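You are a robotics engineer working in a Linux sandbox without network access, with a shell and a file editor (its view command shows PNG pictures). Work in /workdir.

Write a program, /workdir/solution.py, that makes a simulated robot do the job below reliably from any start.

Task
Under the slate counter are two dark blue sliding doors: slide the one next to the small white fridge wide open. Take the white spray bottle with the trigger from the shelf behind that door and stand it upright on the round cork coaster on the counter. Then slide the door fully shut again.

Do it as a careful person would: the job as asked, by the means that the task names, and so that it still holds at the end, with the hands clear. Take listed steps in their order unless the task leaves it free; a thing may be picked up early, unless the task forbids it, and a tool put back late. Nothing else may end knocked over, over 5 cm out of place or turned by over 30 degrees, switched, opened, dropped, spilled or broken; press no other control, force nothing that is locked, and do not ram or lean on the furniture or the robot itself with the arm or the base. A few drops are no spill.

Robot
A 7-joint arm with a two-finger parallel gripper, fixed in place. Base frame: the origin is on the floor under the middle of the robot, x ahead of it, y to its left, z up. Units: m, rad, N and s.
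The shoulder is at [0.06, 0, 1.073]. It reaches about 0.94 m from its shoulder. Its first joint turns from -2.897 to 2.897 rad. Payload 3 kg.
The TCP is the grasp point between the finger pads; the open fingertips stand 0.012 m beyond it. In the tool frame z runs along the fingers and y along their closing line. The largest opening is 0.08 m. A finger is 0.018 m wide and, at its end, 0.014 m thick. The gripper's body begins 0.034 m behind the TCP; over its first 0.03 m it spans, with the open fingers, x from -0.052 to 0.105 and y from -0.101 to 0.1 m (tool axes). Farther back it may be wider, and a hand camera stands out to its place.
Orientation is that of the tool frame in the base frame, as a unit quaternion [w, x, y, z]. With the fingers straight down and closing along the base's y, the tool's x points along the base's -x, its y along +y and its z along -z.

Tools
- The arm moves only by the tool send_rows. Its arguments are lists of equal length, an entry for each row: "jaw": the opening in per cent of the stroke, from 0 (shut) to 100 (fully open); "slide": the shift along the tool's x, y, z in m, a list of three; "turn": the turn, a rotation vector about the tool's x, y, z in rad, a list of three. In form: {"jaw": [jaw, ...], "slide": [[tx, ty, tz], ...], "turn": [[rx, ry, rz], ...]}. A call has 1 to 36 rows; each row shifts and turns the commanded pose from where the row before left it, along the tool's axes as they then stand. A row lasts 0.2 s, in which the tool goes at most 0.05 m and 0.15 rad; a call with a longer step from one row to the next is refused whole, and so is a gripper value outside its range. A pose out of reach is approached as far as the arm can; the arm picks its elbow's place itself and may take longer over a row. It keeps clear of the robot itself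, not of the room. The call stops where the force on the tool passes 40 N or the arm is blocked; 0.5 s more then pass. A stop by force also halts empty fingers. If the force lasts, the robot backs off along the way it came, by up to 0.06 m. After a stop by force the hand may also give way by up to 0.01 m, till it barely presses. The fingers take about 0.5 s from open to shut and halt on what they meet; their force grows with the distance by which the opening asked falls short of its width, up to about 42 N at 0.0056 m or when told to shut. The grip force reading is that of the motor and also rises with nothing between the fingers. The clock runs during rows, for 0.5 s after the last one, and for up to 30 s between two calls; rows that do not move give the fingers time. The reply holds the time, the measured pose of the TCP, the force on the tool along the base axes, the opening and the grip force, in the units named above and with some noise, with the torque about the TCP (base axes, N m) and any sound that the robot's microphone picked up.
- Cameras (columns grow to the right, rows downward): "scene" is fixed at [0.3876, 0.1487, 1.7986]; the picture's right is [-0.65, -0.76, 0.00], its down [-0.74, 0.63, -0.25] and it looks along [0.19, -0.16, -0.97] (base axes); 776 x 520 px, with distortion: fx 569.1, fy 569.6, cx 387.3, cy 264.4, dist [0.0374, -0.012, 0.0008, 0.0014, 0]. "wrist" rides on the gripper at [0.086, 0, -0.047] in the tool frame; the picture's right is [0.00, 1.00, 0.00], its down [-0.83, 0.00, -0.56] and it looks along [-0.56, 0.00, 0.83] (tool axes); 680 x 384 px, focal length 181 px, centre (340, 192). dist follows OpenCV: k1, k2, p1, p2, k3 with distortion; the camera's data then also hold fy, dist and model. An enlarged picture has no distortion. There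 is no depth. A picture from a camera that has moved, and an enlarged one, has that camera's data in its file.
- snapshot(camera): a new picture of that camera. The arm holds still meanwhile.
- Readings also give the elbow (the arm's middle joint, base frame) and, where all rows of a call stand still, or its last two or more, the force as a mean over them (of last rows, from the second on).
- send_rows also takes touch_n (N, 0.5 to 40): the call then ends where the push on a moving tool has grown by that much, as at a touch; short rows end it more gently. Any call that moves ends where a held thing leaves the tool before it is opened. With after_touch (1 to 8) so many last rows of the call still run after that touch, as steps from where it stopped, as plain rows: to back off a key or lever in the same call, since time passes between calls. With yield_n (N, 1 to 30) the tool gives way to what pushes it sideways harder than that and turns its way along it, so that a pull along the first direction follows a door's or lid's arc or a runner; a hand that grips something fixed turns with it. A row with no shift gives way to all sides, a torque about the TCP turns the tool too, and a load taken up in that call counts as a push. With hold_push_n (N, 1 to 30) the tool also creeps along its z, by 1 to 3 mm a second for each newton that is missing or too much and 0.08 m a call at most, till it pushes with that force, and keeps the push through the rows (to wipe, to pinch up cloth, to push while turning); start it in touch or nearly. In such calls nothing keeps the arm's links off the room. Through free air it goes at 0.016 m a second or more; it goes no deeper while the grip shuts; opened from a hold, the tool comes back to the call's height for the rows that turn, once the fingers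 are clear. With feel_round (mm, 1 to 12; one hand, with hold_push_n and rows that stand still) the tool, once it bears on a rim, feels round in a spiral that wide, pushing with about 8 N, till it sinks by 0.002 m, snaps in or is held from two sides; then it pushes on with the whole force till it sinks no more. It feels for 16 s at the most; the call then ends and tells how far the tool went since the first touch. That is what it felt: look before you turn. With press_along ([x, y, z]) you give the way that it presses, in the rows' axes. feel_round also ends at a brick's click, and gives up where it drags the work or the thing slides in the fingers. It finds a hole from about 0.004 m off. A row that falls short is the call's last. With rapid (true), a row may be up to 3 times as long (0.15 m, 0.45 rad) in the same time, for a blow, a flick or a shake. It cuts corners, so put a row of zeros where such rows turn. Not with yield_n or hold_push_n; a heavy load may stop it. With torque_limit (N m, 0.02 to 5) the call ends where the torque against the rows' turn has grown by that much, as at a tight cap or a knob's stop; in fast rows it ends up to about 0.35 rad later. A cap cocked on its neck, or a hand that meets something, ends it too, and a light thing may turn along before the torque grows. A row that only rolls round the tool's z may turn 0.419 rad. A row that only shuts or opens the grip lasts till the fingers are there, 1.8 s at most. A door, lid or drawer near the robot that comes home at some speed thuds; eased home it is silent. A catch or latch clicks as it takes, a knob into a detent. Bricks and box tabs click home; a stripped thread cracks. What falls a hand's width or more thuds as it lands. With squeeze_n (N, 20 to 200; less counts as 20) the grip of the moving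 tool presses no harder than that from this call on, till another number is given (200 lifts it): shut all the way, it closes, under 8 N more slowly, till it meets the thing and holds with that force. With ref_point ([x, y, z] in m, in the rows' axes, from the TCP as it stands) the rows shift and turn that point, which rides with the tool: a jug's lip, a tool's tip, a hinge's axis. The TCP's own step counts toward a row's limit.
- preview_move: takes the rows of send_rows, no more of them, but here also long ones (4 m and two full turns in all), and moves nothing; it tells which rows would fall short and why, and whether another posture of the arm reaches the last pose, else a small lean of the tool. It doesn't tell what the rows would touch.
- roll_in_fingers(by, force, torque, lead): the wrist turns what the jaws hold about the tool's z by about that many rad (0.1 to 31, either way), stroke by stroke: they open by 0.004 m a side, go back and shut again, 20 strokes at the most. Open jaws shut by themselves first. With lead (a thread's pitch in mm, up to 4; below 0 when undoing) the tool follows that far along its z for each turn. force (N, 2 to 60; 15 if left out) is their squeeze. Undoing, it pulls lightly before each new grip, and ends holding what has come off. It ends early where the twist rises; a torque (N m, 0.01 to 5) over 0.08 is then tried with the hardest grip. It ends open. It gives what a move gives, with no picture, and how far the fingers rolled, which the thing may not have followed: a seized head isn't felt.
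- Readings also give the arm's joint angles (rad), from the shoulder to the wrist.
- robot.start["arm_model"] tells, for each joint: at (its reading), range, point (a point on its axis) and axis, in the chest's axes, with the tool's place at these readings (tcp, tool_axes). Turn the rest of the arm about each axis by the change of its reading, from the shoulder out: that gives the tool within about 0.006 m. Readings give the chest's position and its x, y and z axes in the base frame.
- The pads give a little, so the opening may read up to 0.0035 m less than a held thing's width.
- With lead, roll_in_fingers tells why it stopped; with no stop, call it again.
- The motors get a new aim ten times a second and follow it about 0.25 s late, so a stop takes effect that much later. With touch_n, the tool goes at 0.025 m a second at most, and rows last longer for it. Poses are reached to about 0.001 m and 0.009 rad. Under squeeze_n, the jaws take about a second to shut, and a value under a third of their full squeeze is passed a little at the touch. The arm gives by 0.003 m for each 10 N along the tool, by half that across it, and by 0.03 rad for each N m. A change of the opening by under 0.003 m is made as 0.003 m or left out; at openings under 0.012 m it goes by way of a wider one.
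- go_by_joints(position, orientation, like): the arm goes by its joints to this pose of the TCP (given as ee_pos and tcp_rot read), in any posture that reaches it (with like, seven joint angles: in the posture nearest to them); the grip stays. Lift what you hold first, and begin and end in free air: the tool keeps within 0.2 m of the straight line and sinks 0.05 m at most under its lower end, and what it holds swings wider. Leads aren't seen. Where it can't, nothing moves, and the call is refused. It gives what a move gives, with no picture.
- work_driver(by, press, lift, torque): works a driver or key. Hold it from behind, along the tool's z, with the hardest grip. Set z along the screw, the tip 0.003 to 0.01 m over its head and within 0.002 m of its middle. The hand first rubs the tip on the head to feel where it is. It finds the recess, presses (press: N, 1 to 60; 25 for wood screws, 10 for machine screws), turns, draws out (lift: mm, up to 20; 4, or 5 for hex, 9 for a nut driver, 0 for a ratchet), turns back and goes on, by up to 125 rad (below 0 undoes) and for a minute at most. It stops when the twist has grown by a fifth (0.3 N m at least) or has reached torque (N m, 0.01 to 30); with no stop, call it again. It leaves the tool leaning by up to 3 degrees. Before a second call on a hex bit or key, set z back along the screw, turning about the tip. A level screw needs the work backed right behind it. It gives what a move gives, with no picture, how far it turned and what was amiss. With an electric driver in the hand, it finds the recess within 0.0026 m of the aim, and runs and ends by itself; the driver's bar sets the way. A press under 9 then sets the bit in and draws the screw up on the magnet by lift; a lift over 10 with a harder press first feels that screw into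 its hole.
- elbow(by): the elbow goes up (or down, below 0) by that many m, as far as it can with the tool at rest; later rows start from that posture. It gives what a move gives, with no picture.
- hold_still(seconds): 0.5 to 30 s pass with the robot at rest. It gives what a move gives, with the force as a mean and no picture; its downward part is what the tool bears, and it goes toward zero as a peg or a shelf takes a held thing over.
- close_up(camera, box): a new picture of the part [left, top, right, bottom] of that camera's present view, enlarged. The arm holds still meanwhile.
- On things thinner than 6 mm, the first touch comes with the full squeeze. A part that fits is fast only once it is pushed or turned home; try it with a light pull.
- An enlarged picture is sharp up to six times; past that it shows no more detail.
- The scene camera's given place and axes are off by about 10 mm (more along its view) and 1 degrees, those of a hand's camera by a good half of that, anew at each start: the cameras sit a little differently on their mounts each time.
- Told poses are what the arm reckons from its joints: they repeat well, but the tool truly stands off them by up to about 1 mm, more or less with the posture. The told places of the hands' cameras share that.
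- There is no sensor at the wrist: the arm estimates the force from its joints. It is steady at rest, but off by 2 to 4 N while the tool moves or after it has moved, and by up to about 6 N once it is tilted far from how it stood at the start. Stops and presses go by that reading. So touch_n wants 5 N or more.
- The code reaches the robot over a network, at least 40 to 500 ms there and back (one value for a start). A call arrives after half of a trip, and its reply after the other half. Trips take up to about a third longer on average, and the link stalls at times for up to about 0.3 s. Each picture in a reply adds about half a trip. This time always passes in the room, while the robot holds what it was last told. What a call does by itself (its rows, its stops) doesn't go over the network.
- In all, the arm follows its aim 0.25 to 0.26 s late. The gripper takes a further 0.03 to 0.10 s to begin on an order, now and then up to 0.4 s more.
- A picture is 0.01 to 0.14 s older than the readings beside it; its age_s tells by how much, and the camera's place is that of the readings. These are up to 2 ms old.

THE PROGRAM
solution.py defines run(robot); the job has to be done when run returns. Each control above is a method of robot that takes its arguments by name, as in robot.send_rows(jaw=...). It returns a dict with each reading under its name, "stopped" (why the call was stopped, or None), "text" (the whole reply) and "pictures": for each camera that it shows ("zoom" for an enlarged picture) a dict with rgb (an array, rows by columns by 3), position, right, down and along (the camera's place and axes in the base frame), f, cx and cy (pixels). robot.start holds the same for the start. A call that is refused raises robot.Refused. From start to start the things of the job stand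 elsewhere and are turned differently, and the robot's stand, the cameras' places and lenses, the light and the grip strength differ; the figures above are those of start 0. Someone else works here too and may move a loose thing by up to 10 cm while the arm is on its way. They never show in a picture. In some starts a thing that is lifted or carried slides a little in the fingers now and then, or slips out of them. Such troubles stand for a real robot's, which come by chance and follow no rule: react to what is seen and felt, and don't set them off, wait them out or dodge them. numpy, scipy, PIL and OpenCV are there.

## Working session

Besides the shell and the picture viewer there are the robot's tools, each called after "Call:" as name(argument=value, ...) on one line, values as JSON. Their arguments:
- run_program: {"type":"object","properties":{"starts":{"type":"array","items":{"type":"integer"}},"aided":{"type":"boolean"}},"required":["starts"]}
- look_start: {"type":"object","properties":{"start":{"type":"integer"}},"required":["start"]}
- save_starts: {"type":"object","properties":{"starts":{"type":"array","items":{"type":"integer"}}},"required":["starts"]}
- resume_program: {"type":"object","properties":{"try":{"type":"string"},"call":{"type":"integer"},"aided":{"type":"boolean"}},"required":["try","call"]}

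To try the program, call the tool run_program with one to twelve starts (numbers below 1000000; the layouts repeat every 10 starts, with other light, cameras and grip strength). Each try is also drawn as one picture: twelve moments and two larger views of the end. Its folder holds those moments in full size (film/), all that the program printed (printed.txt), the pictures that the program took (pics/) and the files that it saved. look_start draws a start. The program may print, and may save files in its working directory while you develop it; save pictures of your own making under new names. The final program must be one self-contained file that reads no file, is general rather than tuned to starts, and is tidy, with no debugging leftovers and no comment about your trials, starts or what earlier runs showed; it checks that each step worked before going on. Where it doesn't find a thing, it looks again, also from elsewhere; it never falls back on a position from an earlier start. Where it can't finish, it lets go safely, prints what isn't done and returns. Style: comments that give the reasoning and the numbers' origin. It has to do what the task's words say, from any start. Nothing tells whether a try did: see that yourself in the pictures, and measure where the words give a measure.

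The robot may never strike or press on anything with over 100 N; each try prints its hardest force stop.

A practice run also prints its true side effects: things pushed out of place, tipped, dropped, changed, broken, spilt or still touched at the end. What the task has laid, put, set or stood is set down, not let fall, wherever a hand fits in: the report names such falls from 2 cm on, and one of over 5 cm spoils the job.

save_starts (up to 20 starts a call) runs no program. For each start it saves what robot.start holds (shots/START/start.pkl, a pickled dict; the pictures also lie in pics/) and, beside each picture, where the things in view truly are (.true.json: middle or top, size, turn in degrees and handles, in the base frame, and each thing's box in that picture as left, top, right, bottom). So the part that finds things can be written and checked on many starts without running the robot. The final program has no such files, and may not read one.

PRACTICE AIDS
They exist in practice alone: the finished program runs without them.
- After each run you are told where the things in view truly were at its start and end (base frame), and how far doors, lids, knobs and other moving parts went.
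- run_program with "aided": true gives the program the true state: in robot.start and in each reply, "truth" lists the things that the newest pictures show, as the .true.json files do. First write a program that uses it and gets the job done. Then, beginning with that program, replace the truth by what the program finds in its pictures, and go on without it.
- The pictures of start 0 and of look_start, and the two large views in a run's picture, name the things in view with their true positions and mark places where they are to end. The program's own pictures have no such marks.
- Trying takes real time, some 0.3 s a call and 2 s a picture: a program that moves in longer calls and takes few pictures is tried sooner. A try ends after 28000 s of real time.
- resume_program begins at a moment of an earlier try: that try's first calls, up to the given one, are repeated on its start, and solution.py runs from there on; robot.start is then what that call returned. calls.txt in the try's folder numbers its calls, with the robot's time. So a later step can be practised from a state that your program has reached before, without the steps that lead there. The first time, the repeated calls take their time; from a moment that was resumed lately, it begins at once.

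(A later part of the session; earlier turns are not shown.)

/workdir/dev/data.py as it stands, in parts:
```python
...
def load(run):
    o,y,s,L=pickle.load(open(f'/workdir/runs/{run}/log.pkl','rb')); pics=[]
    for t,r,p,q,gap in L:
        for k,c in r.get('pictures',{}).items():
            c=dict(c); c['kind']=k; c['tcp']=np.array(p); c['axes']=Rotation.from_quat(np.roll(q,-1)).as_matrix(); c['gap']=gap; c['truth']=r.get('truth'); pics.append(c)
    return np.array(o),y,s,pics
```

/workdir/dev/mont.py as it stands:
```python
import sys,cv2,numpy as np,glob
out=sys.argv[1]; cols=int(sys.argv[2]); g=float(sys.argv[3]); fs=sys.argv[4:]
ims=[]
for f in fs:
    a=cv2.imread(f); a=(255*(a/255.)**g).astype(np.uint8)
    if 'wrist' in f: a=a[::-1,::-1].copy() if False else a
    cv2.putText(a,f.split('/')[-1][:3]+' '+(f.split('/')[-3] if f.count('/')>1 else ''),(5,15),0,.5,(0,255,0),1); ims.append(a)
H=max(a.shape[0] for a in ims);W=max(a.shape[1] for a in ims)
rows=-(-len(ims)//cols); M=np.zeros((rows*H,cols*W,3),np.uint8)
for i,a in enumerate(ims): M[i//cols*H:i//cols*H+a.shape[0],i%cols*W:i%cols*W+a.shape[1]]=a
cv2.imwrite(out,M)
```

View /workdir/dev/m.png

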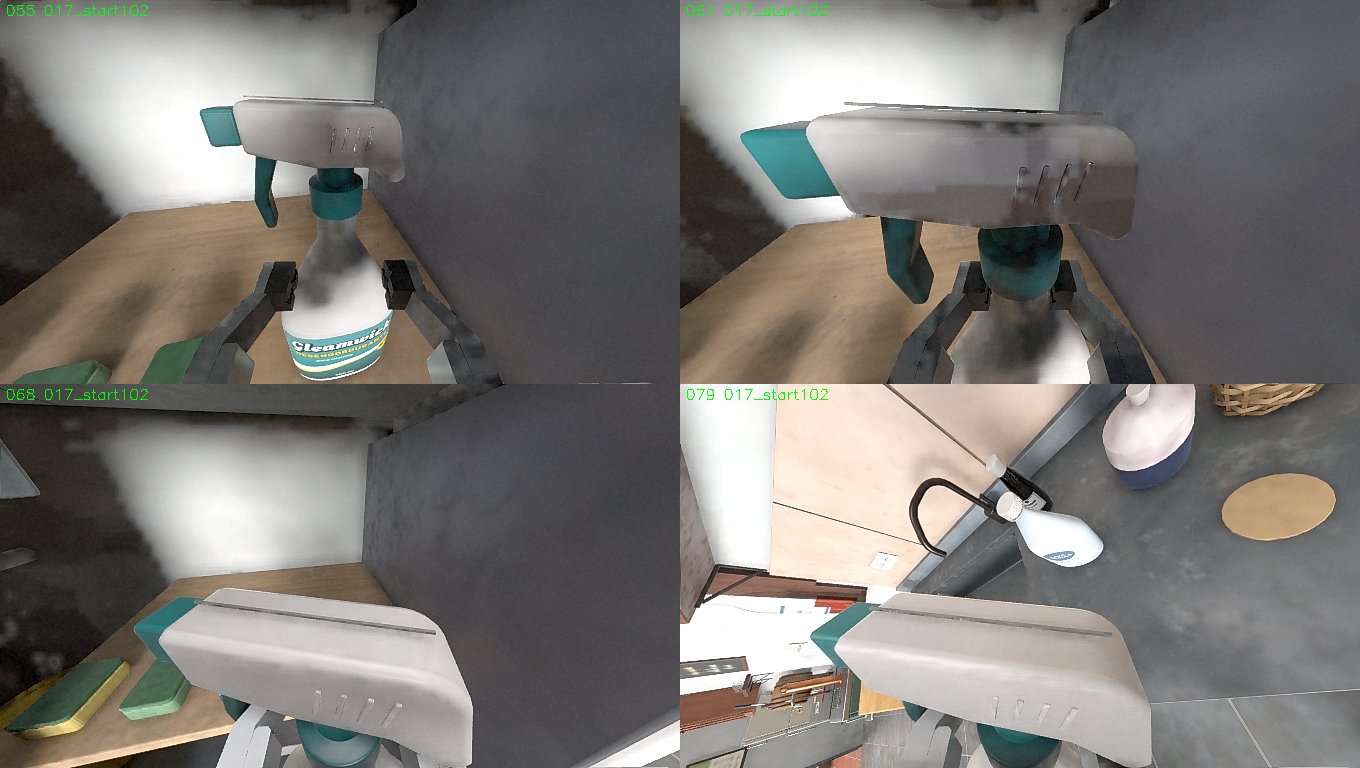

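```bash
cd /workdir && cat > dev/scan.py <<'E'
import pickle,sys,glob
for d in sorted(glob.glob('runs/%s*/log.pkl'%sys.argv[1])):
    try: o,y,st,L=pickle.load(open(d,'rb'))
    except Exception as e: print(d,e); continue
    out=[];prev=None
    for i,l in enumerate(L,1):
        r=l[1]
        if 'finger_force' not in r: continue
        ff=r['finger_force'];g=r['finger_gap']
        if prev and prev[0]>20 and prev[1]>0.013 and l[0]!='send_rows' and ff<20 or (prev and prev[0]>20 and ff>20 and abs(g-prev[1])>0.001) or (prev and prev[0]>20 and ff<20 and abs(g-prev[1])<0.002):
            out.append((i,l[0][:6],r['time'],g,ff,round(r['ee_pos'][2],3)))
        prev=(ff,g)
    print(d.split('/')[1],len(L),out)
E
python dev/scan.py 01; cat runs/017_start108/trace.txt | cut -c1-200 | sed -n 55,150p
```

```text
010_start1 22 []
010_start5 19 [(13, 'send_r', 24.2, 0.012, 19.9, 0.616), (15, 'send_r', 27.0, 0.0122, 19.8, 0.616)]
010_start6 18 []
011_start0 109 []
011_start3 148 []
012_start1 95 []
012_start10 107 []
012_start13 90 [(55, 'go_by_', 67.1, 0.0165, 30.2, 0.704)]
012_start16 121 []
012_start2 138 []
012_start22 140 [(98, 'go_by_', 121.0, 0.0238, 0.1, 1.0)]
012_start4 106 []
012_start5 114 [(21, 'send_r', 30.6, 0.012, 19.8, 0.612), (45, 'send_r', 66.5, 0.012, 19.9, 0.613), (47, 'send_r', 69.7, 0.012, 19.5, 0.613), (80, 'go_by_', 113.8, 0.0166, 20.2, 0.706)]
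012_start6 126 []
012_start7 105 []
012_start8 135 []
012_start9 154 []
013_start0 112 [(50, 'send_r', 69.7, 0.029, 37.6, 0.64)]
013_start13 157 [(54, 'go_by_', 73.2, 0.0165, 29.8, 0.704)]
013_start22 112 []
013_start5 144 [(19, 'send_r', 33.3, 0.012, 19.9, 0.615), (21, 'send_r', 36.3, 0.012, 19.7, 0.615), (54, 'go_by_', 86.7, 0.0166, 19.3, 0.705), (82, 'go_by_', 126.9, 0.0304, 19.9, 0.66), (88, 'go_by_', 135.6, 0.0302, 19.9, 0.745), (93, 'go_by_', 144.5, 0.0294, 19.8, 1.196), (105, 'send_r', 163.0, 0.0294, 19.6, 1.114), (129, 'send_r', 197.0, 0.012, 19.7, 0.615), (131, 'go_by_', 199.8, 0.012, 19.9, 0.615), (134, 'send_r', 204.2, 0.012, 19.2, 0.615), (138, 'send_r', 210.9, 0.012, 19.8, 0.615), (140, 'send_r', 214.3, 0.012, 19.8, 0.616)]
014_start41 128 []
014_start43 146 [(51, 'go_by_', 75.0, 0.0164, 29.4, 0.701)]
014_start44 108 []
014_start45 146 [(51, 'go_by_', 92.6, 0.0172, 23.2, 0.705), (91, 'go_by_', 156.1, 0.0291, 20.9, 0.999)]
014_start46 132 []
014_start47 116 []
014_start48 139 []
014_start49 117 []
014_start52 110 []
014_start53 148 [(49, 'go_by_', 69.7, 0.0168, 24.2, 0.705)]
015_start60 167 []
015_start61 163 [(19, 'go_by_', 31.5, 0.0119, 19.4, 0.56), (29, 'send_r', 46.9, 0.0119, 19.6, 0.56), (32, 'send_r', 51.4, 0.0119, 19.5, 0.56), (69, 'go_by_', 107.9, 0.0304, 19.9, 0.651), (149, 'send_r', 237.0, 0.0119, 19.8, 0.56), (156, 'send_r', 249.0, 0.0119, 19.7, 0.56), (158, 'send_r', 254.5, 0.0119, 19.8, 0.56)]
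015_start62 120 []
015_start63 171 [(66, 'go_by_', 101.9, 0.0163, 41.3, 0.701)]
015_start64 69 []
015_start66 108 []
015_start69 174 []
016_start60 173 []
016_start62 96 []
016_start64 154 []
016_start66 177 [(117, 'send_r', 189.1, 0.0315, 0.0, 1.11)]
016_start68 165 []
016_start69 172 []
017_start100 130 []
017_start101 149 []
017_start102 98 [(52, 'go_by_', 69.1, 0.0301, 0.1, 0.65)]
017_start103 156 [(50, 'go_by_', 74.4, 0.0162, 41.5, 0.702)]
017_start104 137 []
017_start105 146 [(54, 'go_by_', 83.7, 0.0173, 21.2, 0.703), (94, 'go_by_', 137.2, 0.0289, 21.0, 1.026)]
017_start106 134 [(76, 'go_by_', 99.2, 0.0297, 19.6, 1.054), (79, 'go_by_', 105.2, 0.0292, 18.5, 1.198)]
017_start107 124 []
017_start108 185 [(82, 'go_by_', 121.0, 0.029, 19.8, 0.72), (86, 'go_by_', 127.0, 0.029, 19.6, 1.101), (91, 'go_by_', 134.8, 0.029, 19.8, 1.18), (96, 'go_by_', 142.9, 0.0233, 19.6, 1.174), (140, 'hold_s', 220.4, 0.0295, 19.6, 1.168), (144, 'send_r', 224.9, 0.0295, 19.9, 1.126)]
017_start109 173 []
47 go_by_j 74.4 [-0.0197  0.1243  0.6547] F [2.7 3.  2.4] gap 0.02 q [ 1.4   1.32 -0.42  2.11 -2.34  1.53  0.49] cl 0.069 sl 0.40 off 0.01  
48 go_by_j 75.4 [-0.0303  0.141   0.6299] F [1.  2.3 2.5] gap 0.02 q [ 1.45  1.4  -0.45  2.13 -2.47  1.56  0.56] cl 0.058 sl 0.33 off 0.01  
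49 snapshot
   survey [0.99 0.98] [ 0.2211  0.1135  0.6296  0.      0.     -0.0052]
50 send_ro 79.7 [-0.0304  0.1407  0.6299] F [1.  2.4 2.4] gap 0.05 q [ 1.45  1.4  -0.45  2.13 -2.47  1.56  0.56] cl 0.057 sl 0.33 {}  
51 go_by_j 81.5 [-0.113  -0.0048  0.6611] F [2.3 4.8 3.8] gap 0.05 q [ 1.22  1.38 -0.37  2.05 -1.82  1.54  0.3 ] cl 0.069 sl 0.35 off 0.01  
52 go_by_j 83.3 [-0.2683 -0.0491  0.6497] F [1.1 3.6 5.3] gap 0.05 q [ 0.99  1.38 -0.28  1.97 -1.17  1.52  0.03] cl 0.051 sl 0.34 off 0.01  
53 go_by_j 85.0 [-0.4029  0.0404  0.603 ] F [1.7 1.6 6. ] gap 0.05 q [ 0.76  1.43 -0.15  1.89 -0.54  1.54 -0.26] cl 0.061 sl 0.30 off 0.01  
54 go_by_j 86.7 [-0.4215  0.2015  0.5672] F [1.5 1.3 3.6] gap 0.05 q [ 0.56  1.49 -0.04  1.82  0.12  1.55 -0.55] cl 0.054 sl 0.24 off 0.01  
55 go_by_j 88.5 [-0.2966  0.3188  0.5606] F [2.5 0.8 3.6] gap 0.05 q [ 0.31  1.54  0.11  1.76  0.75  1.56 -0.8 ] cl 0.065 sl 0.19 off 0.00  
56 go_by_j 89.6 [-0.2368  0.3295  0.5653] F [2.5 2.1 2.8] gap 0.05 q [ 0.21  1.56  0.17  1.75  0.93  1.54 -0.86] cl 0.069 sl 0.17 off 0.03  
57 go_by_j 91.3 [-0.098   0.3482  0.6289] F [2.9 2.9 2.9] gap 0.05 q [-0.04  1.58  0.42  1.94  1.57  1.47 -0.59] cl 0.077 sl 0.15 off 0.02  
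58 go_by_j 93.0 [0.0111 0.1914 0.6338] F [1.4 2.4 2.5] gap 0.05 q [-0.27  1.6   0.57  1.95  2.2   1.46 -0.66] cl 0.113 sl 0.13 off 0.03  
59 go_by_j 94.0 [0.0195 0.1486 0.6297] F [1.5 2.6 2.3] gap 0.05 q [-0.33  1.61  0.61  1.95  2.33  1.44 -0.69] cl 0.115 sl 0.12 off 0.02  
60 snapshot
   approach [0.98 0.98 0.99] [0.2214 0.1141 0.6298 0.     0.     0.0215]
61 go_by_j 95.7 [0.0711 0.1399 0.6294] F [0.5 2.1 2. ] gap 0.05 q [-0.18  1.56  0.6   1.81  2.46  1.42 -0.6 ] cl 0.105 sl 0.16 off 0.01  
62 snapshot
   approach [0.98 0.97 0.99] [0.221  0.1143 0.6302 0.     0.     0.0216]
63 go_by_j 97.4 [0.0974 0.1353 0.6299] F [0.4 2.1 2.1] gap 0.05 q [-0.05  1.52  0.56  1.74  2.56  1.42 -0.52] cl 0.084 sl 0.21 off 0.02  
64 go_by_j 98.4 [0.1222 0.1315 0.6295] F [0.7 1.4 2.1] gap 0.05 q [ 0.    1.52  0.55  1.65  2.6   1.38 -0.48] cl 0.066 sl 0.21 off 0.01  
65 snapshot
   approach [0.98 0.97 0.99] [0.2223 0.1144 0.6299 0.     0.     0.0461]
66 go_by_j 100.3 [0.1738 0.1225 0.6294] F [0.4 2.3 2.6] gap 0.05 q [ 0.13  1.55  0.52  1.43  2.68  1.27 -0.4 ] cl 0.036 sl 0.18 off 0.01  
67 snapshot
   approach [0.97 0.96 0.97] [0.223  0.1149 0.6299 0.     0.     0.0282]
68 send_ro 102.3 [0.1854 0.1211 0.6293] F [0.9 2.5 2.4] gap 0.05 q [ 0.15  1.57  0.53  1.38  2.68  1.24 -0.39] cl 0.032 sl 0.16 {'touch_n': 8}  
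69 send_ro 104.6 [0.2196 0.1152 0.6308] F [0.7 2.8 3.6] gap 0.05 q [ 0.22  1.62  0.54  1.18  2.69  1.14 -0.35] cl 0.021 sl 0.10 {'touch_n': 8}  
70 send_ro 106.2 [0.22   0.1155 0.6309] F [1.6 4.5 2.8] gap 0.03 q [ 0.22  1.63  0.54  1.18  2.69  1.14 -0.35] cl 0.020 sl 0.10 {}  
71 send_ro 107.5 [0.2207 0.1143 0.6427] F [ 1.2  2.2 -5.8] gap 0.03 q [ 0.2   1.59  0.55  1.23  2.69  1.14 -0.36] cl 0.018 sl 0.13 {}  
72 snapshot
   held 0.94 [0.2245 0.1148 0.6404 0.0158 0.0008 0.0201] [ 0.0039  0.0005 -0.0023]
73 go_by_j 109.3 [0.1987 0.1171 0.6505] F [ 2.6  3.2 -5.9] gap 0.03 q [ 0.14  1.53  0.55  1.38  2.68  1.21 -0.4 ] cl 0.023 sl 0.18 off 0.01  
74 go_by_j 110.4 [0.1785 0.1208 0.6599] F [ 2.   2.4 -6.4] gap 0.03 q [ 0.07  1.5   0.58  1.51  2.66  1.25 -0.44] cl 0.031 sl 0.20 off 0.02  
75 go_by_j 111.6 [0.1256 0.1303 0.6591] F [ 1.8  1.6 -6.4] gap 0.03 q [-0.05  1.48  0.6   1.72  2.59  1.35 -0.52] cl 0.062 sl 0.25 off 0.01  
76 go_by_j 113.0 [0.0203 0.1488 0.6595] F [ 1.6  1.6 -4.7] gap 0.03 q [-0.18  1.42  0.54  2.05  2.5   1.56 -0.6 ] cl 0.102 sl 0.31 off 0.01  
77 snapshot
   held 0.96 [0.0223 0.1492 0.6536 0.0198 0.0295 0.0231] [ 0.002   0.0004 -0.0059]
78 snapshot
   coaster scene 1.0 [0.184 0.266 0.916] 
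79 go_by_j 115.9 [-0.0286  0.2224  0.6515] F [ 1.2  1.3 -4.8] gap 0.03 q [-0.13  1.41  0.45  2.12  2.24  1.55 -0.57] cl 0.077 sl 0.32 off 0.01  
80 go_by_j 117.7 [-0.1657  0.2144  0.632 ] F [ 3.1  1.7 -5.5] gap 0.03 q [-0.1   1.31  0.16  2.14  1.56  1.53 -0.31] cl 0.075 sl 0.42 off 0.00  
81 go_by_j 119.4 [-0.2729  0.1621  0.6684] F [ 4.   2.1 -5.3] gap 0.03 q [-0.13  1.17  0.04  2.09  0.87  1.6  -0.08] cl 0.070 sl 0.56 off 0.02  
82 go_by_j 121.0 [-0.3425  0.1046  0.7195] F [ 2.3  3.  -5.1] gap 0.03 q [-0.12  1.05  0.02  2.03  0.35  1.75  0.02] cl 0.081 sl 0.68 off 0.01  
83 go_by_j 122.7 [-0.4171  0.0471  0.8589] F [ 2.8  1.3 -4.7] gap 0.03 q [-0.25  0.66  0.18  2.24 -0.16  1.95  0.06] cl 0.063 sl 0.80 off 0.02  
84 go_by_j 124.2 [-0.4602 -0.0031  0.9685] F [ 3.   2.4 -3. ] gap 0.03 q [-0.44  0.34  0.5   2.44 -0.6   2.11 -0.1 ] cl 0.077 sl 0.60 off 0.01  
85 go_by_j 125.5 [-0.4367 -0.0449  1.0351] F [ 1.4  2.8 -1.7] gap 0.03 q [-0.52  0.1   0.75  2.54 -0.89  2.1  -0.37] cl 0.102 sl 0.50 off 0.08  
86 go_by_j 127.0 [-0.3193 -0.0741  1.1012] F [ 1.1  3.5 -3.8] gap 0.03 q [-0.72 -0.12  1.16  2.51 -1.17  1.91 -0.68] cl 0.105 sl 0.52 off 0.04  
87 go_by_j 128.7 [-0.07   -0.0189  1.1613] F [ 0.1  3.  -3.7] gap 0.03 q [-0.93 -0.28  1.57  2.28 -1.48  1.42 -0.87] cl 0.114 sl 0.75 off 0.04  
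88 go_by_j 129.8 [0.0054 0.0599 1.1591] F [ 0.1  2.3 -4.3] gap 0.03 q [-0.92 -0.22  1.7   2.26 -1.67  1.33 -0.82] cl 0.112 sl 0.78 off 0.01  
89 go_by_j 132.1 [0.0618 0.4557 1.1624] F [ 0.5  2.3 -5.8] gap 0.03 q [-0.65 -0.15  1.94  2.18 -2.15  0.99 -0.63] cl 0.065 sl 0.71 off 0.09  
90 go_by_j 133.1 [0.0314 0.5399 1.1663] F [ 2.3  3.3 -5.7] gap 0.03 q [-0.56 -0.13  1.96  2.17 -2.25  0.94 -0.58] cl 0.059 sl 0.61 off 0.13  
91 go_by_j 134.8 [0.0217 0.5553 1.1804] F [ 1.6  2.5 -5.8] gap 0.03 q [-0.52 -0.07  1.96  2.18 -2.29  0.94 -0.61] cl 0.076 sl 0.57 off 0.11  
92 hold_st 137.5 [0.0216 0.5555 1.1809] F [ 1.5  2.6 -5.4] gap 0.03 q [-0.52 -0.07  1.96  2.17 -2.29  0.94 -0.62] cl 0.076 sl 0.57   
93 snapshot
   held 0.98 [ 0.0222  0.5552  1.171  -0.0043 -0.0737  0.1728] [ 0.0006 -0.0003 -0.0099]
   coaster wrist 0.99 [0.188 0.252 0.916] 
94 go_by_j 140.0 [0.0552 0.4738 1.1859] F [ 1.3  3.  -5.6] gap 0.03 q [-0.4   0.13  1.74  2.2  -2.31  0.96 -0.77] cl 0.147 sl 0.55 off 0.02  
95 go_by_j 141.8 [0.1674 0.2873 1.1869] F [ 0.6  3.3 -4.7] gap 0.02 q [-0.12  0.42  1.25  1.99 -2.39  1.12 -0.96] cl 0.145 sl 0.47 off 0.06  
96 go_by_j 142.9 [0.1884 0.2518 1.1741] F [ 0.1  2.3 -4.1] gap 0.02 q [-0.1   0.53  1.21  1.93 -2.43  1.18 -1.01] cl 0.137 sl 0.43 off 0.03  
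97 hold_st 145.5 [0.1883 0.2523 1.1746] F [ 0.6  2.1 -4.6] gap 0.02 q [-0.1   0.53  1.21  1.93 -2.43  1.18 -1.01] cl 0.137 sl 0.43   
98 snapshot
   held 0.85 [ 0.1778  0.2592  1.1459 -0.0291 -0.0651 -0.6992] [-0.0105  0.0068 -0.0287]
   coaster hover 0.0 [0.152 0.218 0.916] 
99 send_ro 148.1 [0.2007 0.2445 1.1536] F [-0.1  2.2 -5. ] gap 0.02 q [-0.07  0.58  1.18  1.89 -2.4   1.14 -1.06] cl 0.132 sl 0.47 {'touch_n': 8}  
100 snapshot
   held 0.87 [ 0.1892  0.2529  1.1256  0.0084 -0.0088 -0.6997] [-0.0115  0.0084 -0.028 ]
101 send_ro 149.9 [0.1996 0.2437 1.1444] F [ 1.9  3.3 -4.3] gap 0.02 q [-0.06  0.58  1.16  1.9  -2.4   1.14 -1.06] cl 0.134 sl 0.46 {'touch_n': 8}  
102 send_ro 152.4 [0.1987 0.2438 1.133 ] F [ 1.9  3.  -2.2] gap 0.02 q [-0.06  0.61  1.16  1.91 -2.43  1.16 -1.04] cl 0.134 sl 0.44 {'touch_n': 6} stopped in row 9: the force on the tool changed by as
103 snapshot
   held 0.89 [ 0.1871  0.2518  1.1053 -0.0051 -0.008  -0.7084] [-0.0116  0.008  -0.0277]
104 send_ro 154.8 [0.1988 0.2437 1.1331] F [1.2 1.8 2. ] gap 0.04 q [-0.06  0.61  1.16  1.91 -2.43  1.16 -1.04] cl 0.134 sl 0.43 {}  
105 send_ro 156.0 [0.1983 0.2435 1.1331] F [-0.   1.1  3.1] gap 0.04 q [-0.06  0.6   1.16  1.91 -2.43  1.16 -1.03] cl 0.135 sl 0.43 {'touch_n': 8} stopped in row 3: the force on the tool changed by as
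106 send_ro 157.6 [0.1983 0.2435 1.1331] F [0.4 1.1 2.4] gap 0.06 q [-0.06  0.6   1.16  1.91 -2.43  1.16 -1.04] cl 0.134 sl 0.44 {}  
107 send_ro 159.7 [0.1474 0.2735 1.1175] F [0.1 1.2 3.3] gap 0.06 q [-0.11  0.49  1.23  2.09 -2.36  1.23 -0.95] cl 0.149 sl 0.50 {}  
108 go_by_j 160.8 [0.1157 0.2936 1.1151] F [3.  2.4 2.1] gap 0.06 q [-0.16  0.48  1.32  2.2  -2.4   1.37 -0.88] cl 0.141 sl 0.46 off 0.08  
109 go_by_j 161.8 [0.0921 0.3082 1.1152] F [1.7 2.7 3.1] gap 0.06 q [-0.2   0.44  1.4   2.27 -2.35  1.4  -0.87] cl 0.139 sl 0.51 off 0.08  
110 go_by_j 163.1 [0.0201 0.3491 1.1138] F [ 3.4  2.1 -1.4] gap 0.06 q [-0.35  0.48  1.69  2.45 -2.26  1.58 -0.88] cl 0.126 sl 0.59 off 0.07  
111 go_by_j 164.8 [0.0207 0.2818 1.1044] F [ 3.2  1.3 -4. ] gap 0.06 q [-0.86  0.76  1.86  2.53 -2.55  0.98 -1.09] cl 0.140 sl 0.31 off 0.03  
112 snapshot
113 go_by_j 166.5 [0.0337 0.3243 1.1055] F [1.6 2.2 2.3] gap 0.06 q [-0.58  0.55  1.8   2.43 -2.22  1.28 -0.99] cl 0.141 sl 0.61 off 0.04  
114 snapshot
   survey [0. 0.] [ 0.0359  0.5195  1.1066 -0.      0.     -1.1287]
115 go_by_j 175.0 [0.0389 0.2521 1.0928] F [0.9 2.6 1.6] gap 0.06 q [-0.83  1.1   1.72  2.43 -2.56  0.75 -1.49] cl 0.132 sl 0.31 off 0.06  
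116 go_by_j 176.3 [0.0206 0.2226 1.1048] F [2.3 2.1 1. ] gap 0.06 q [-0.93  1.38  1.68  2.44 -2.72  0.55 -1.72] cl 0.135 sl 0.14 off 0.05  
117 snapshot
   survey [0. 0.] [-0.1064  0.2223  1.1066  0.      0.      0.0118]
118 go_by_j 181.5 [0.0416 0.281  1.0964] F [1.4 0.6 3.3] gap 0.06 q [-0.7   1.25  1.74  2.5  -2.63  1.14 -1.49] cl 0.141 sl 0.23 off 0.01  
119 go_by_j 182.8 [0.0276 0.3105 1.1048] F [2.1 0.9 2. ] gap 0.06 q [-0.56  1.08  1.78  2.53 -2.54  1.47 -1.3 ] cl 0.130 sl 0.33 off 0.07  
120 snapshot
   survey [0.63 0.96] [ 0.0839  0.322   1.0992  0.      0.     -0.276 ]
   coaster under 0.97 [0.192 0.252 0.916] [0.0839 0.322  0.9102]
   coaster under 0.28 [0.19  0.252 0.916] [0.0839 0.322  0.9102]
121 send_ro 195.1 [0.0278 0.3102 1.1048] F [2.  0.8 2. ] gap 0.05 q [-0.56  1.08  1.78  2.53 -2.54  1.47 -1.3 ] cl 0.130 sl 0.33 {}  
122 go_by_j 196.2 [-0.0199  0.3501  1.0998] F [1.  2.3 3.4] gap 0.05 q [-0.59  0.98  1.84  2.66 -2.57  1.49 -1.16] cl 0.111 sl 0.30 off 0.00  
123 snapshot
```

```bash
cd /workdir && ls runs/017_start108/pics/*.png | tr '\n' ' '; python - <<'E'
import pickle
for run,a,b in (('017_start108',68,112),('012_start22',85,125)):
    o,y,st,L=pickle.load(open(f'runs/{run}/log.pkl','rb'))
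    for i,l in enumerate(L[a:b],a+1):
        r=l[1]
        if 'time' in r and r.get('finger_force') is not None: print(i,l[0],r['time'],l[4],r.get('finger_force'),r.get('stopped'))
E
grep -n "" runs/012_start22/trace.txt | sed -n '/^[0-9]*:9[0-9] /,$p' | cut -c1-210 | head -60
```

```text
runs/017_start108/pics/000_scene.png runs/017_start108/pics/000_wrist.png runs/017_start108/pics/014_zoom.png runs/017_start108/pics/015_wrist.png runs/017_start108/pics/028_wrist.png runs/017_start108/pics/030_wrist.png runs/017_start108/pics/053_wrist.png runs/017_start108/pics/056_wrist.png runs/017_start108/pics/061_wrist.png runs/017_start108/pics/075_wrist.png runs/017_start108/pics/077_wrist.png runs/017_start108/pics/081_wrist.png runs/017_start108/pics/083_wrist.png runs/017_start108/pics/089_wrist.png runs/017_start108/pics/095_wrist.png runs/017_start108/pics/096_scene.png runs/017_start108/pics/114_wrist.png runs/017_start108/pics/120_wrist.png runs/017_start108/pics/122_wrist.png runs/017_start108/pics/125_wrist.png runs/017_start108/pics/136_wrist.png runs/017_start108/pics/138_wrist.png runs/017_start108/pics/142_wrist.png runs/017_start108/pics/145_wrist.png runs/017_start108/pics/149_wrist.png runs/017_start108/pics/151_wrist.png runs/017_start108/pics/156_wrist.png runs/017_start108/pics/161_wrist.png runs/017_start108/pics/162_scene.png runs/017_start108/pics/165_wrist.png runs/017_start108/pics/168_wrist.png runs/017_start108/pics/171_wrist.png runs/017_start108/pics/174_wrist.png runs/017_start108/pics/183_wrist.png runs/017_start108/pics/185_wrist.png runs/017_start108/pics/193_wrist.png runs/017_start108/pics/195_wrist.png runs/017_start108/pics/216_wrist.png 69 send_rows 104.6 0.046 0.1 None
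70 send_rows 106.2 0.0301 22.2 None
71 send_rows 107.5 0.0301 21.7 None
73 go_by_joints 109.3 0.0301 21.6 None
74 go_by_joints 110.4 0.0301 21.6 None
75 go_by_joints 111.6 0.0301 22.0 None
76 go_by_joints 113.0 0.0297 21.0 None
79 go_by_joints 115.9 0.0297 21.4 None
80 go_by_joints 117.7 0.0293 20.1 None
81 go_by_joints 119.4 0.029 20.1 None
82 go_by_joints 121.0 0.029 19.8 None
83 go_by_joints 122.7 0.029 19.6 None
84 go_by_joints 124.2 0.029 19.6 None
85 go_by_joints 125.5 0.029 20.4 None
86 go_by_joints 127.0 0.029 19.6 None
87 go_by_joints 128.7 0.029 20.0 None
88 go_by_joints 129.8 0.029 19.6 None
89 go_by_joints 132.1 0.029 19.6 None
90 go_by_joints 133.1 0.029 20.1 None
91 go_by_joints 134.8 0.029 19.8 None
92 hold_still 137.5 0.029 19.9 None
94 go_by_joints 140.0 0.0293 0.3 None
95 go_by_joints 141.8 0.0235 20.5 None
96 go_by_joints 142.9 0.0233 19.6 None
97 hold_still 145.5 0.0233 19.1 None
99 send_rows 148.1 0.0233 19.2 None
101 send_rows 149.9 0.0233 19.2 None
102 send_rows 152.4 0.0233 19.3 stopped in row 9: the force on the tool changed by as much as was asked; the commanded pose now lies on the row's line, as far along as the tool got
104 send_rows 154.8 0.0387 0.1 None
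105 send_rows 156.0 0.0387 0.1 stopped in row 3: the force on the tool changed by as much as was asked; the commanded pose now lies on the row's line, as far along as the tool got
106 send_rows 157.6 0.0645 0.0 None
107 send_rows 159.7 0.0645 0.2 None
108 go_by_joints 160.8 0.0647 0.1 None
109 go_by_joints 161.8 0.0649 0.2 None
110 go_by_joints 163.1 0.0647 0.1 None
111 go_by_joints 164.8 0.0649 0.0 None
86 send_rows 104.1 0.029 23.9 stopped in row 9: the force on the tool changed by as much as was asked; the commanded pose now lies on the row's line, as far along as the tool got
88 send_rows 106.1 0.0496 0.0 None
89 send_rows 108.0 0.0499 0.1 None
90 go_by_joints 109.1 0.0499 0.0 None
91 go_by_joints 110.2 0.0499 0.0 None
92 send_rows 111.9 0.08 0.0 None
95 send_rows 114.8 0.0276 19.4 None
96 go_by_joints 117.1 0.0307 15.4 the force on the tool passed its limit at 56 N (the readings are from after the stop); the commanded pose is now the measured one
97 send_rows 118.6 0.0307 23.5 None
98 go_by_joints 121.0 0.0238 0.1 the held thing left the tool; the commanded pose is now the measured one
99 send_rows 122.5 0.0238 0.1 None
100 go_by_joints 125.6 0.0238 0.1 None
101 go_by_joints 127.0 0.0238 0.1 None
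102 go_by_joints 128.4 0.0238 0.1 None
104 send_rows 131.3 0.0238 0.1 None
107 send_rows 134.0 0.0238 0.2 None
108 send_rows 136.1 0.012 23.8 None
109 send_rows 137.8 0.012 24.5 None
110 go_by_joints 138.8 0.012 23.5 None
111 go_by_joints 139.8 0.012 23.3 None
112 send_rows 141.5 0.012 23.7 None
113 send_rows 143.2 0.012 23.9 None
114 send_rows 144.9 0.012 23.6 None
115 send_rows 146.0 0.012 24.2 None
116 go_by_joints 146.9 0.012 24.4 None
117 send_rows 148.4 0.0221 0.1 None
118 send_rows 150.1 0.0221 0.1 None
119 send_rows 151.7 0.025 0.0 None
120 go_by_joints 153.4 0.025 0.0 None
122 send_rows 155.7 0.025 0.1 None
125 send_rows 158.3 0.025 0.1 None
113:90 go_by_j 109.1 [0.1242 0.3132 1.1028] F [-0.2  3.3  2.6] gap 0.0499 q [-0.22  0.48  0.25  1.78 -1.89  1.5  -0.88] cl 0.128 sl 0.97 off 0.05  
114:        BOTTLE [0.1471 0.3026 1.048 ] yaw -37.0 tilt 25 [0.913, 1.183] rel [ 0.0228 -0.0105 -0.0548]
115:91 go_by_j 110.2 [0.0787 0.3384 1.1022] F [ 2.5  4.5 -0.3] gap 0.0499 q [-0.22  0.46  0.36  1.84 -1.86  1.6  -0.88] cl 0.124 sl 1.00 off 0.05  
116:        BOTTLE [0.0997 0.3401 1.042 ] yaw -37.0 tilt 26 [0.907, 1.177] rel [ 0.021   0.0018 -0.0602]
117:92 send_ro 111.9 [0.0787 0.3389 1.1033] F [1.8 4.  2.2] gap 0.08 q [-0.22  0.46  0.36  1.84 -1.86  1.61 -0.89] cl 0.124 sl 1.00 {}  
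118:        BOTTLE [0.1039 0.3486 1.042 ] yaw -39.0 tilt 26 [0.906, 1.177] rel [ 0.0252  0.0097 -0.0613]
119:93 snapshot
120:94 snapshot
121:        BOTTLE [0.1032 0.3479 1.042 ] yaw -41.0 tilt 26 [0.907, 1.177] rel [ 0.0245  0.009  -0.0613]
122:95 send_ro 114.8 [0.0788 0.3395 1.1053] F [2.1 4.8 8.7] gap 0.0276 q [-0.22  0.46  0.36  1.83 -1.87  1.62 -0.88] cl 0.123 sl 0.99 {}  
123:        BOTTLE [0.0912 0.3345 1.044 ] yaw -39.0 tilt 23 [0.906, 1.182] rel [ 0.0124 -0.005  -0.0613]
124:96 go_by_j 117.1 [0.0431 0.4363 1.0749] F [1.5 2.1 4.4] gap 0.0307 q [ 0.    0.57  0.26  1.69 -1.8   1.55 -0.83] cl 0.124 sl 1.06 off 0.30 the force on the tool passed its limit at 56 N (the readings are fr
125:        BOTTLE [0.075  0.4257 1.03  ] yaw -27.0 tilt 39 [0.905, 1.156] rel [ 0.0318 -0.0106 -0.0449]
126:97 send_ro 118.6 [0.0421 0.437  1.0747] F [0.2 3.6 3.3] gap 0.0307 q [ 0.    0.57  0.26  1.68 -1.78  1.55 -0.83] cl 0.126 sl 1.08 {}  
127:        BOTTLE [0.0742 0.4264 1.031 ] yaw -27.0 tilt 39 [0.905, 1.156] rel [ 0.0321 -0.0106 -0.0437]
128:98 go_by_j 121.0 [-0.0252  0.524   0.9996] F [-0.1  4.   0.2] gap 0.0238 q [ 0.21  0.64  0.14  1.61 -1.54  1.3  -0.64] cl 0.138 sl 1.09 off 0.08 the held thing left the tool; the commanded pose is now the m
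129:        BOTTLE [0.0389 0.483  0.992 ] yaw -26.0 tilt 65 [0.901, 1.084] rel [ 0.0641 -0.041  -0.0076]
130:99 send_ro 122.5 [-0.0247  0.5228  1.    ] F [-0.6  4.7  1.6] gap 0.0238 q [ 0.21  0.64  0.14  1.61 -1.55  1.3  -0.64] cl 0.137 sl 1.09 {}  
131:        BOTTLE [0.0382 0.4822 0.993 ] yaw -26.0 tilt 65 [0.901, 1.085] rel [ 0.0629 -0.0405 -0.007 ]
132:100 go_by_j 125.6 [-0.0761  0.6336  0.9869] F [1.3 2.3 0.8] gap 0.0238 q [ 0.49  0.81 -0.11  1.33 -1.31  1.1  -0.47] cl 0.134 sl 0.86 off 0.01  
133:        BOTTLE [0.0205 0.5098 0.937 ] yaw -21.0 tilt 91 [0.906, 0.969] rel [ 0.0966 -0.1237 -0.0499]
134:101 go_by_j 127.0 [-0.0963  0.6283  0.7895] F [0.3 3.3 3.9] gap 0.0238 q [ 0.48  1.15 -0.06  1.22 -1.53  1.13 -0.47] cl 0.138 sl 0.57 off 0.03  
135:        BOTTLE [0.0205 0.5112 0.937 ] yaw -21.0 tilt 91 [0.905, 0.97] rel [ 0.1168 -0.1171  0.1475]
136:102 go_by_j 128.4 [-0.0692  0.5402  0.6122] F [1.2 1.6 2. ] gap 0.0238 q [ 0.41  1.5  -0.05  1.11 -1.79  1.19 -0.51] cl 0.129 sl 0.23 off 0.02  
137:103 snapshot
138:104 send_ro 131.3 [-0.0412  0.5405  0.6123] F [1.8 2.6 2.1] gap 0.0238 q [ 0.37  1.54 -0.07  1.03 -1.81  1.14 -0.54] cl 0.101 sl 0.19 {'touch_n': 8}  
139:105 snapshot
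140:106 close_up
141:107 send_ro 134.0 [-0.0077  0.5389  0.6111] F [-0.3  4.1  2.5] gap 0.0238 q [ 0.32  1.6  -0.09  0.91 -1.81  1.09 -0.59] cl 0.068 sl 0.12 {'touch_n': 8}  
142:108 send_ro 136.1 [-0.0078  0.5393  0.6116] F [1.2 4.6 3.3] gap 0.012 q [ 0.32  1.6  -0.09  0.91 -1.81  1.09 -0.59] cl 0.068 sl 0.12 {}  
143:109 send_ro 137.8 [-0.0078  0.4704  0.6117] F [2.7 8.5 2.2] gap 0.012 q [ 0.35  1.42 -0.16  1.29 -1.88  1.09 -0.36] cl 0.069 sl 0.30 {}  
144:110 go_by_j 138.8 [-0.0081  0.4694  0.6117] F [ 0.3 -0.8  3.5] gap 0.012 q [ 0.26  1.41 -0.04  1.3  -1.99  1.17 -0.38] cl 0.068 sl 0.31 off 0.02  
145:111 go_by_j 139.8 [-0.0081  0.4694  0.6117] F [-0.2 -1.2  4.1] gap 0.012 q [ 0.21  1.41  0.02  1.3  -2.05  1.21 -0.4 ] cl 0.068 sl 0.31 off 0.04  
146:112 send_ro 141.5 [-0.0081  0.4018  0.612 ] F [3.3 6.5 1.9] gap 0.012 q [ 0.18  1.31 -0.01  1.55 -2.12  1.23 -0.24] cl 0.087 sl 0.42 {}  
147:113 send_ro 143.2 [-0.0079  0.3314  0.6118] F [1.5 7.  2.8] gap 0.012 q [ 0.18  1.24 -0.08  1.74 -2.18  1.24 -0.09] cl 0.134 sl 0.49 {}  
148:114 send_ro 144.9 [-0.008   0.2616  0.6118] F [0.9 7.  1.7] gap 0.012 q [ 0.14  1.2  -0.12  1.9  -2.27  1.28  0.04] cl 0.138 sl 0.53 {}  
149:115 send_ro 146.0 [-0.008   0.2435  0.612 ] F [2.1 6.9 3.4] gap 0.012 q [ 0.14  1.19 -0.14  1.94 -2.29  1.29  0.07] cl 0.137 sl 0.54 {}  
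150:116 go_by_j 146.9 [-0.008   0.2435  0.612 ] F [2.3 3.4 3.8] gap 0.012 q [ 0.16  1.2  -0.16  1.93 -2.27  1.27  0.08] cl 0.137 sl 0.53 off 0.02  
151:117 send_ro 148.4 [-0.008   0.2435  0.6119] F [1.5 2.6 3.3] gap 0.0221 q [ 0.16  1.2  -0.16  1.93 -2.27  1.27  0.08] cl 0.137 sl 0.53 {}  
152:118 send_ro 150.1 [-0.0578  0.2432  0.6126] F [2.1 2.5 1.5] gap 0.0221 q [ 0.22  1.17 -0.12  2.04 -2.21  1.35  0.11] cl 0.146 sl 0.56 {}  
153:119 send_ro 151.7 [-0.0576  0.243   0.6125] F [1.9 2.8 1.7] gap 0.025 q [ 0.22  1.17 -0.12  2.04 -2.21  1.35  0.11] cl 0.146 sl 0.56 {}  
154:120 go_by_j 153.4 [-0.0704  0.2435  0.6124] F [2.3 1.8 1.6] gap 0.025 q [ 0.28  1.22 -0.12  2.02 -2.14  1.44  0.14] cl 0.138 sl 0.51 off 0.03  
155:121 snapshot
156:122 send_ro 155.7 [-0.0397  0.2435  0.611 ] F [0.4 2.1 2.7] gap 0.025 q [ 0.25  1.24 -0.15  1.96 -2.17  1.4   0.12] cl 0.142 sl 0.49 {'touch_n': 8}  
157:123 snapshot
158:124 close_up
159:125 send_ro 158.3 [-0.0083  0.2437  0.6126] F [1.3 2.1 1.2] gap 0.025 q [ 0.22  1.25 -0.18  1.9  -2.2   1.35  0.11] cl 0.146 sl 0.48 {'touch_n': 8}  
160:126 send_ro 160.0 [-0.0083  0.2436  0.6127] F [0.6 1.6 1.7] gap 0.0118 q [ 0.22  1.25 -0.18  1.9  -2.21  1.35  0.11] cl 0.146 sl 0.48 {}  
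161:127 go_by_j 161.0 [-0.0083  0.2435  0.6127] F [-0.6  1.8  1.7] gap 0.012 q [ 0.17  1.24 -0.14  1.91 -2.24  1.38  0.09] cl 0.144 sl 0.49 off 0.03  
162:128 send_ro 162.7 [-0.0085  0.1768  0.6127] F [1.3 7.7 0.9] gap 0.012 q [ 0.16  1.24 -0.21  2.02 -2.31  1.41  0.22] cl 0.139 sl 0.49 {}  
163:129 send_ro 164.3 [-0.0086  0.1068  0.6129] F [1.8 7.6 0.8] gap 0.012 q [ 0.12  1.26 -0.26  2.11 -2.38  1.46  0.33] cl 0.112 sl 0.47 {}  
164:130 go_by_j 165.3 [-0.0086  0.1067  0.6129] F [1.8 3.  1.7] gap 0.012 q [ 0.18  1.28 -0.3   2.1  -2.34  1.42  0.36] cl 0.114 sl 0.45 off 0.01  
165:131 send_ro 167.0 [-0.0088  0.039   0.6129] F [1.5 7.8 2.1] gap 0.012 q [ 0.15  1.33 -0.37  2.16 -2.41  1.47  0.48] cl 0.077 sl 0.40 {}  
166:132 go_by_j 168.1 [-0.0087  0.0387  0.613 ] F [3.6 2.8 2.5] gap 0.012 q [ 0.25  1.37 -0.42  2.15 -2.35  1.4   0.54] cl 0.080 sl 0.36 off 0.01  
167:133 send_ro 169.2 [-0.0087  0.0183  0.613 ] F [2.7 7.4 1.9] gap 0.012 q [ 0.23  1.39 -0.44  2.16 -2.37  1.42  0.58] cl 0.067 sl 0.34 {}  
168:134 send_ro 171.4 [-0.0084 -0.0005  0.613 ] F [1.3 4.6 2.4] gap 0.012 q [ 0.22  1.41 -0.45  2.17 -2.38  1.43  0.61] cl 0.056 sl 0.32 {'touch_n': 10} stopped in row 8: the force on the tool changed by as muc
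169:135 send_ro 172.7 [-0.0084 -0.0005  0.613 ] F [1.6 5.  2.2] gap 0.012 q [ 0.22  1.41 -0.45  2.17 -2.38  1.43  0.61] cl 0.055 sl 0.31 {'touch_n': 10} stopped in row 3: the force on the tool changed by as muc
170:136 go_by_j 173.6 [-0.0084 -0.0005  0.613 ] F [1.7 4.7 2.5] gap 0.012 q [ 0.22  1.41 -0.45  2.17 -2.38  1.43  0.61] cl 0.055 sl 0.31 off 0.00  
171:137 send_ro 175.3 [-0.0084 -0.0005  0.613 ] F [1.5 4.2 2.1] gap 0.0221 q [ 0.22  1.41 -0.45  2.17 -2.38  1.43  0.61] cl 0.055 sl 0.31 {}  
172:138 send_ro 177.0 [-0.0591 -0.0007  0.6133] F [1.8 2.7 0.7] gap 0.0221 q [ 0.27  1.4  -0.38  2.27 -2.31  1.51  0.64] cl 0.024 sl 0.32 {}  
```

```bash
cd /workdir && python dev/mont.py dev/m.png 2 0.7 runs/017_start108/pics/114_wrist.png runs/017_start108/pics/120_wrist.png runs/017_start108/pics/125_wrist.png runs/017_start108/pics/136_wrist.png; sed -n 50,62p runs/017_start102/calls.txt | cut -c1-200; sed -n 92,104p runs/017_start108/calls.txt | cut -c1-200
cat > dev/peek.py <<'E'
import numpy as np, pickle
from scipy.spatial.transform import Rotation
def show(r):
    p=np.array(r["ee_pos"]); R=Rotation.from_quat(np.roll(r["tcp_rot"],-1)).as_matrix()
    print(r["time"], p, r["finger_gap"], r["finger_force"], np.round(R,3).tolist())
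def run(robot):
    show(robot.start)
    r=robot.snapshot(camera="wrist")
    for t in r["truth"]:
        if "bottle" in t["name"]: print(t)
    z=robot.snapshot(camera="scene")
    pickle.dump((robot.start,r,z),open("peek.pkl","wb"))
E
cp dev/peek.py solution.py
```

```text
50 67.4 s send_rows
51 67.5 s snapshot
52 69.1 s go_by_joints
53 70.0 s go_by_joints
54 71.1 s go_by_joints
55 72.1 s go_by_joints
56 73.1 s go_by_joints
57 73.2 s snapshot
58 73.7 s snapshot
59 75.4 s go_by_joints
60 76.9 s go_by_joints
61 77.0 s snapshot
62 78.3 s go_by_joints
92 137.5 s hold_still
93 137.6 s snapshot
94 140.0 s go_by_joints
95 141.8 s go_by_joints
96 142.9 s go_by_joints
97 145.5 s hold_still
98 145.7 s snapshot
99 148.1 s send_rows
100 148.3 s snapshot
101 149.9 s send_rows
102 152.4 s send_rows
103 152.5 s snapshot
104 154.8 s send_rows
```

View /workdir/dev/m.png

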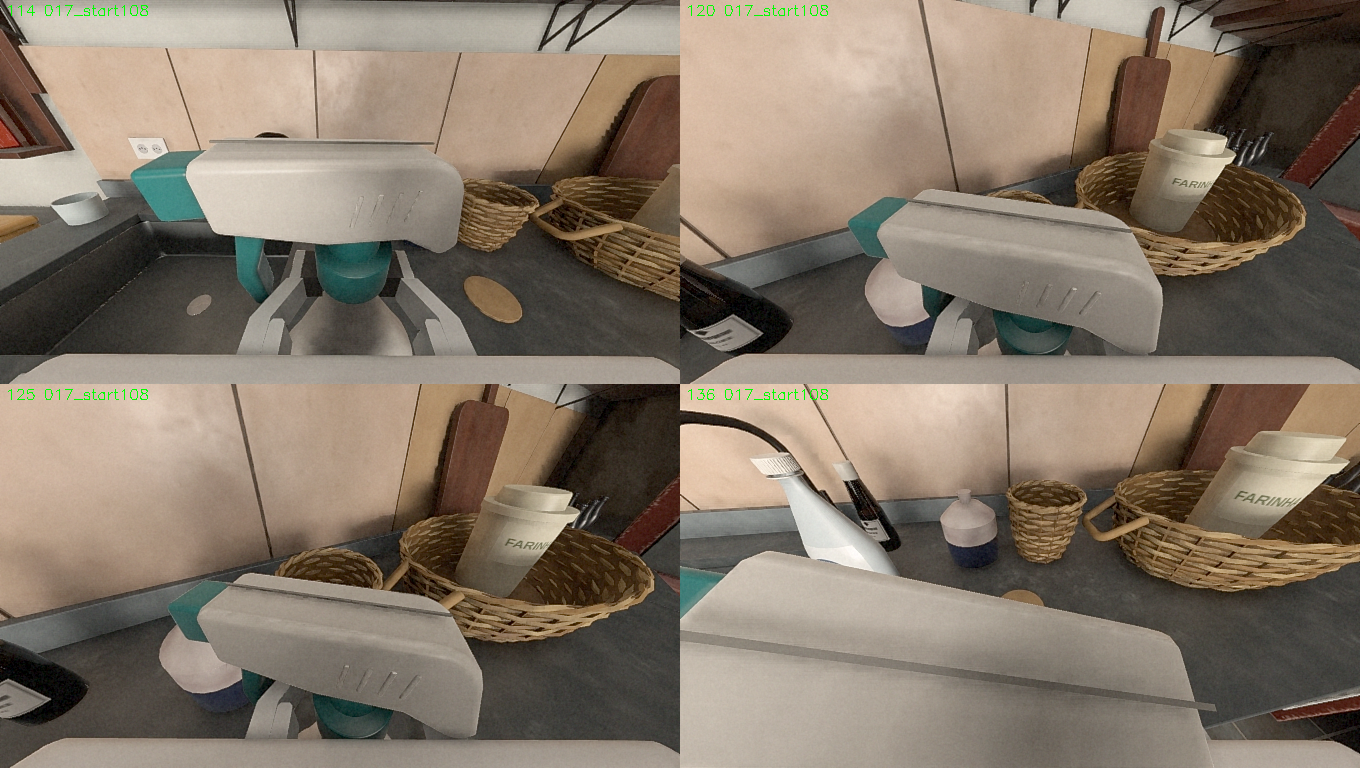

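Call:
resume_program(try="017_start102", call=56, aided=true)

```text
start 102: the program ran to its end; ended at 73 s after 2 calls; force stops 0; side effects: degreaser is still touched; degreaser trigger is still touched; picture: runs/018_start102/film.png
truly, at the start (base frame, m): shelf cupboard sliding door middle [0.657, -0.133, 0.441], slid to 0.0 (shut 0.0, open 0.54); cork coaster middle [0.767, -0.264, 0.913], turned -152.0 degrees
truly, at the end (base frame, m): shelf cupboard sliding door middle [1.038, 0.249, 0.441], slid to 0.54 (shut 0.0, open 0.54); desengordurante bottle middle [0.561, -0.205, 0.576], turned -155.0 degrees; cork coaster middle [0.767, -0.264, 0.913], turned -152.0 degrees; desengordurante bottle trigger middle [0.597, -0.188, 0.665], turned to -0.0 degrees (shut 0.0, open 20.0); sponge middle [0.87, -0.163, 0.456]
truly, parts that move: shelf cupboard sliding door slides from 0 (shut) to 540 (open) mm: 0 at the start, 0 to 540 on the way, 540 at the end; small fridge door turns from 0 (shut) to 112 (open) degrees: 0 at the start, 0 to 0 on the way, 0 at the end; sink cupboard sliding door slides from 0 (shut) to 540 (open) mm: 0 at the start, 0 to 0 on the way, 0 at the end; desengordurante bottle trigger turns from 0 (shut) to 20 (open) degrees: -0 at the start, -0 to -0 on the way, -0 at the end
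73.1 [ 0.5712 -0.2191  0.6594] 0.0241 34.2 [[-0.054, -0.822, 0.567], [0.073, -0.569, -0.819], [0.996, -0.003, 0.091]]
{'name': 'desengordurante bottle', 'centre': [0.561, -0.206, 0.576], 'size': [0.111, 0.058, 0.27], 'yaw': -155.0, 'tilt': 2, 'foot_top_z': [0.439, 0.713]}
{'name': 'desengordurante bottle trigger', 'centre': [0.597, -0.188, 0.665], 'handles': [[0.603, -0.186, 0.66]], 'moves': 'turns', 'axis': [-0.42, 0.91, -0.01], 'pivot': [0.594, -0.19, 0.688], 'now': -0.0, 'shut_open': [0.0, 20.0]}
```

Call:
resume_program(try="017_start108", call=97, aided=true)

```text
start 108: the program ran to its end; ended at 146 s after 2 calls; force stops 0; side effects: degreaser is still touched; degreaser trigger is still touched; picture: runs/019_start108/film.png
truly, at the start (base frame, m): shelf cupboard sliding door middle [0.416, 0.444, 0.441], slid to 0.0 (shut 0.0, open 0.54); cork coaster middle [0.557, 0.539, 0.913], turned 98.0 degrees
truly, at the end (base frame, m): shelf cupboard sliding door middle [0.034, 0.826, 0.441], slid to 0.54 (shut 0.0, open 0.54); desengordurante bottle middle [0.541, 0.534, 1.093], turned -84.0 degrees; desengordurante bottle trigger middle [0.538, 0.572, 1.183], turned to -0.0 degrees (shut 0.0, open 20.0); salt crock lid middle [0.629, 0.728, 1.025], turned -135.0 degrees; small basket middle [0.75, 0.608, 0.985], turned -135.0 degrees; lid middle [0.424, 0.806, 1.143], turned -65.0 degrees; salt crock middle [0.629, 0.728, 0.945], turned -135.0 degrees; dish soap bottle middle [0.424, 0.806, 1.029], turned -65.0 degrees
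truly, parts that move: shelf cupboard sliding door slides from 0 (shut) to 540 (open) mm: 0 at the start, 0 to 540 on the way, 540 at the end; small fridge door turns from 0 (shut) to 112 (open) degrees: 0 at the start, 0 to 0 on the way, 0 at the end; sink cupboard sliding door slides from 0 (shut) to 540 (open) mm: 0 at the start, 0 to 0 on the way, 0 at the end; desengordurante bottle trigger turns from 0 (shut) to 20 (open) degrees: -0 at the start, -0 to -0 on the way, -0 at the end
145.5 [0.5586 0.5372 1.1747] 0.0233 19.1 [[-0.052, 0.258, 0.965], [-0.01, -0.966, 0.258], [0.999, 0.004, 0.052]]
{'name': 'desengordurante bottle', 'centre': [0.541, 0.534, 1.093], 'size': [0.111, 0.058, 0.27], 'yaw': -84.0, 'tilt': 1, 'foot_top_z': [0.957, 1.228]}
{'name': 'desengordurante bottle trigger', 'centre': [0.538, 0.572, 1.183], 'handles': [[0.537, 0.578, 1.177]], 'moves': 'turns', 'axis': [-0.99, -0.1, 0.01], 'pivot': [0.539, 0.568, 1.205], 'now': -0.0, 'shut_open': [0.0, 20.0]}
{'name': 'dish soap bottle', 'centre': [0.424, 0.806, 1.029], 'size': [0.122, 0.073, 0.238], 'yaw': -65.0, 'tilt': 0, 'foot_top_z': [0.91, 1.148]}
```

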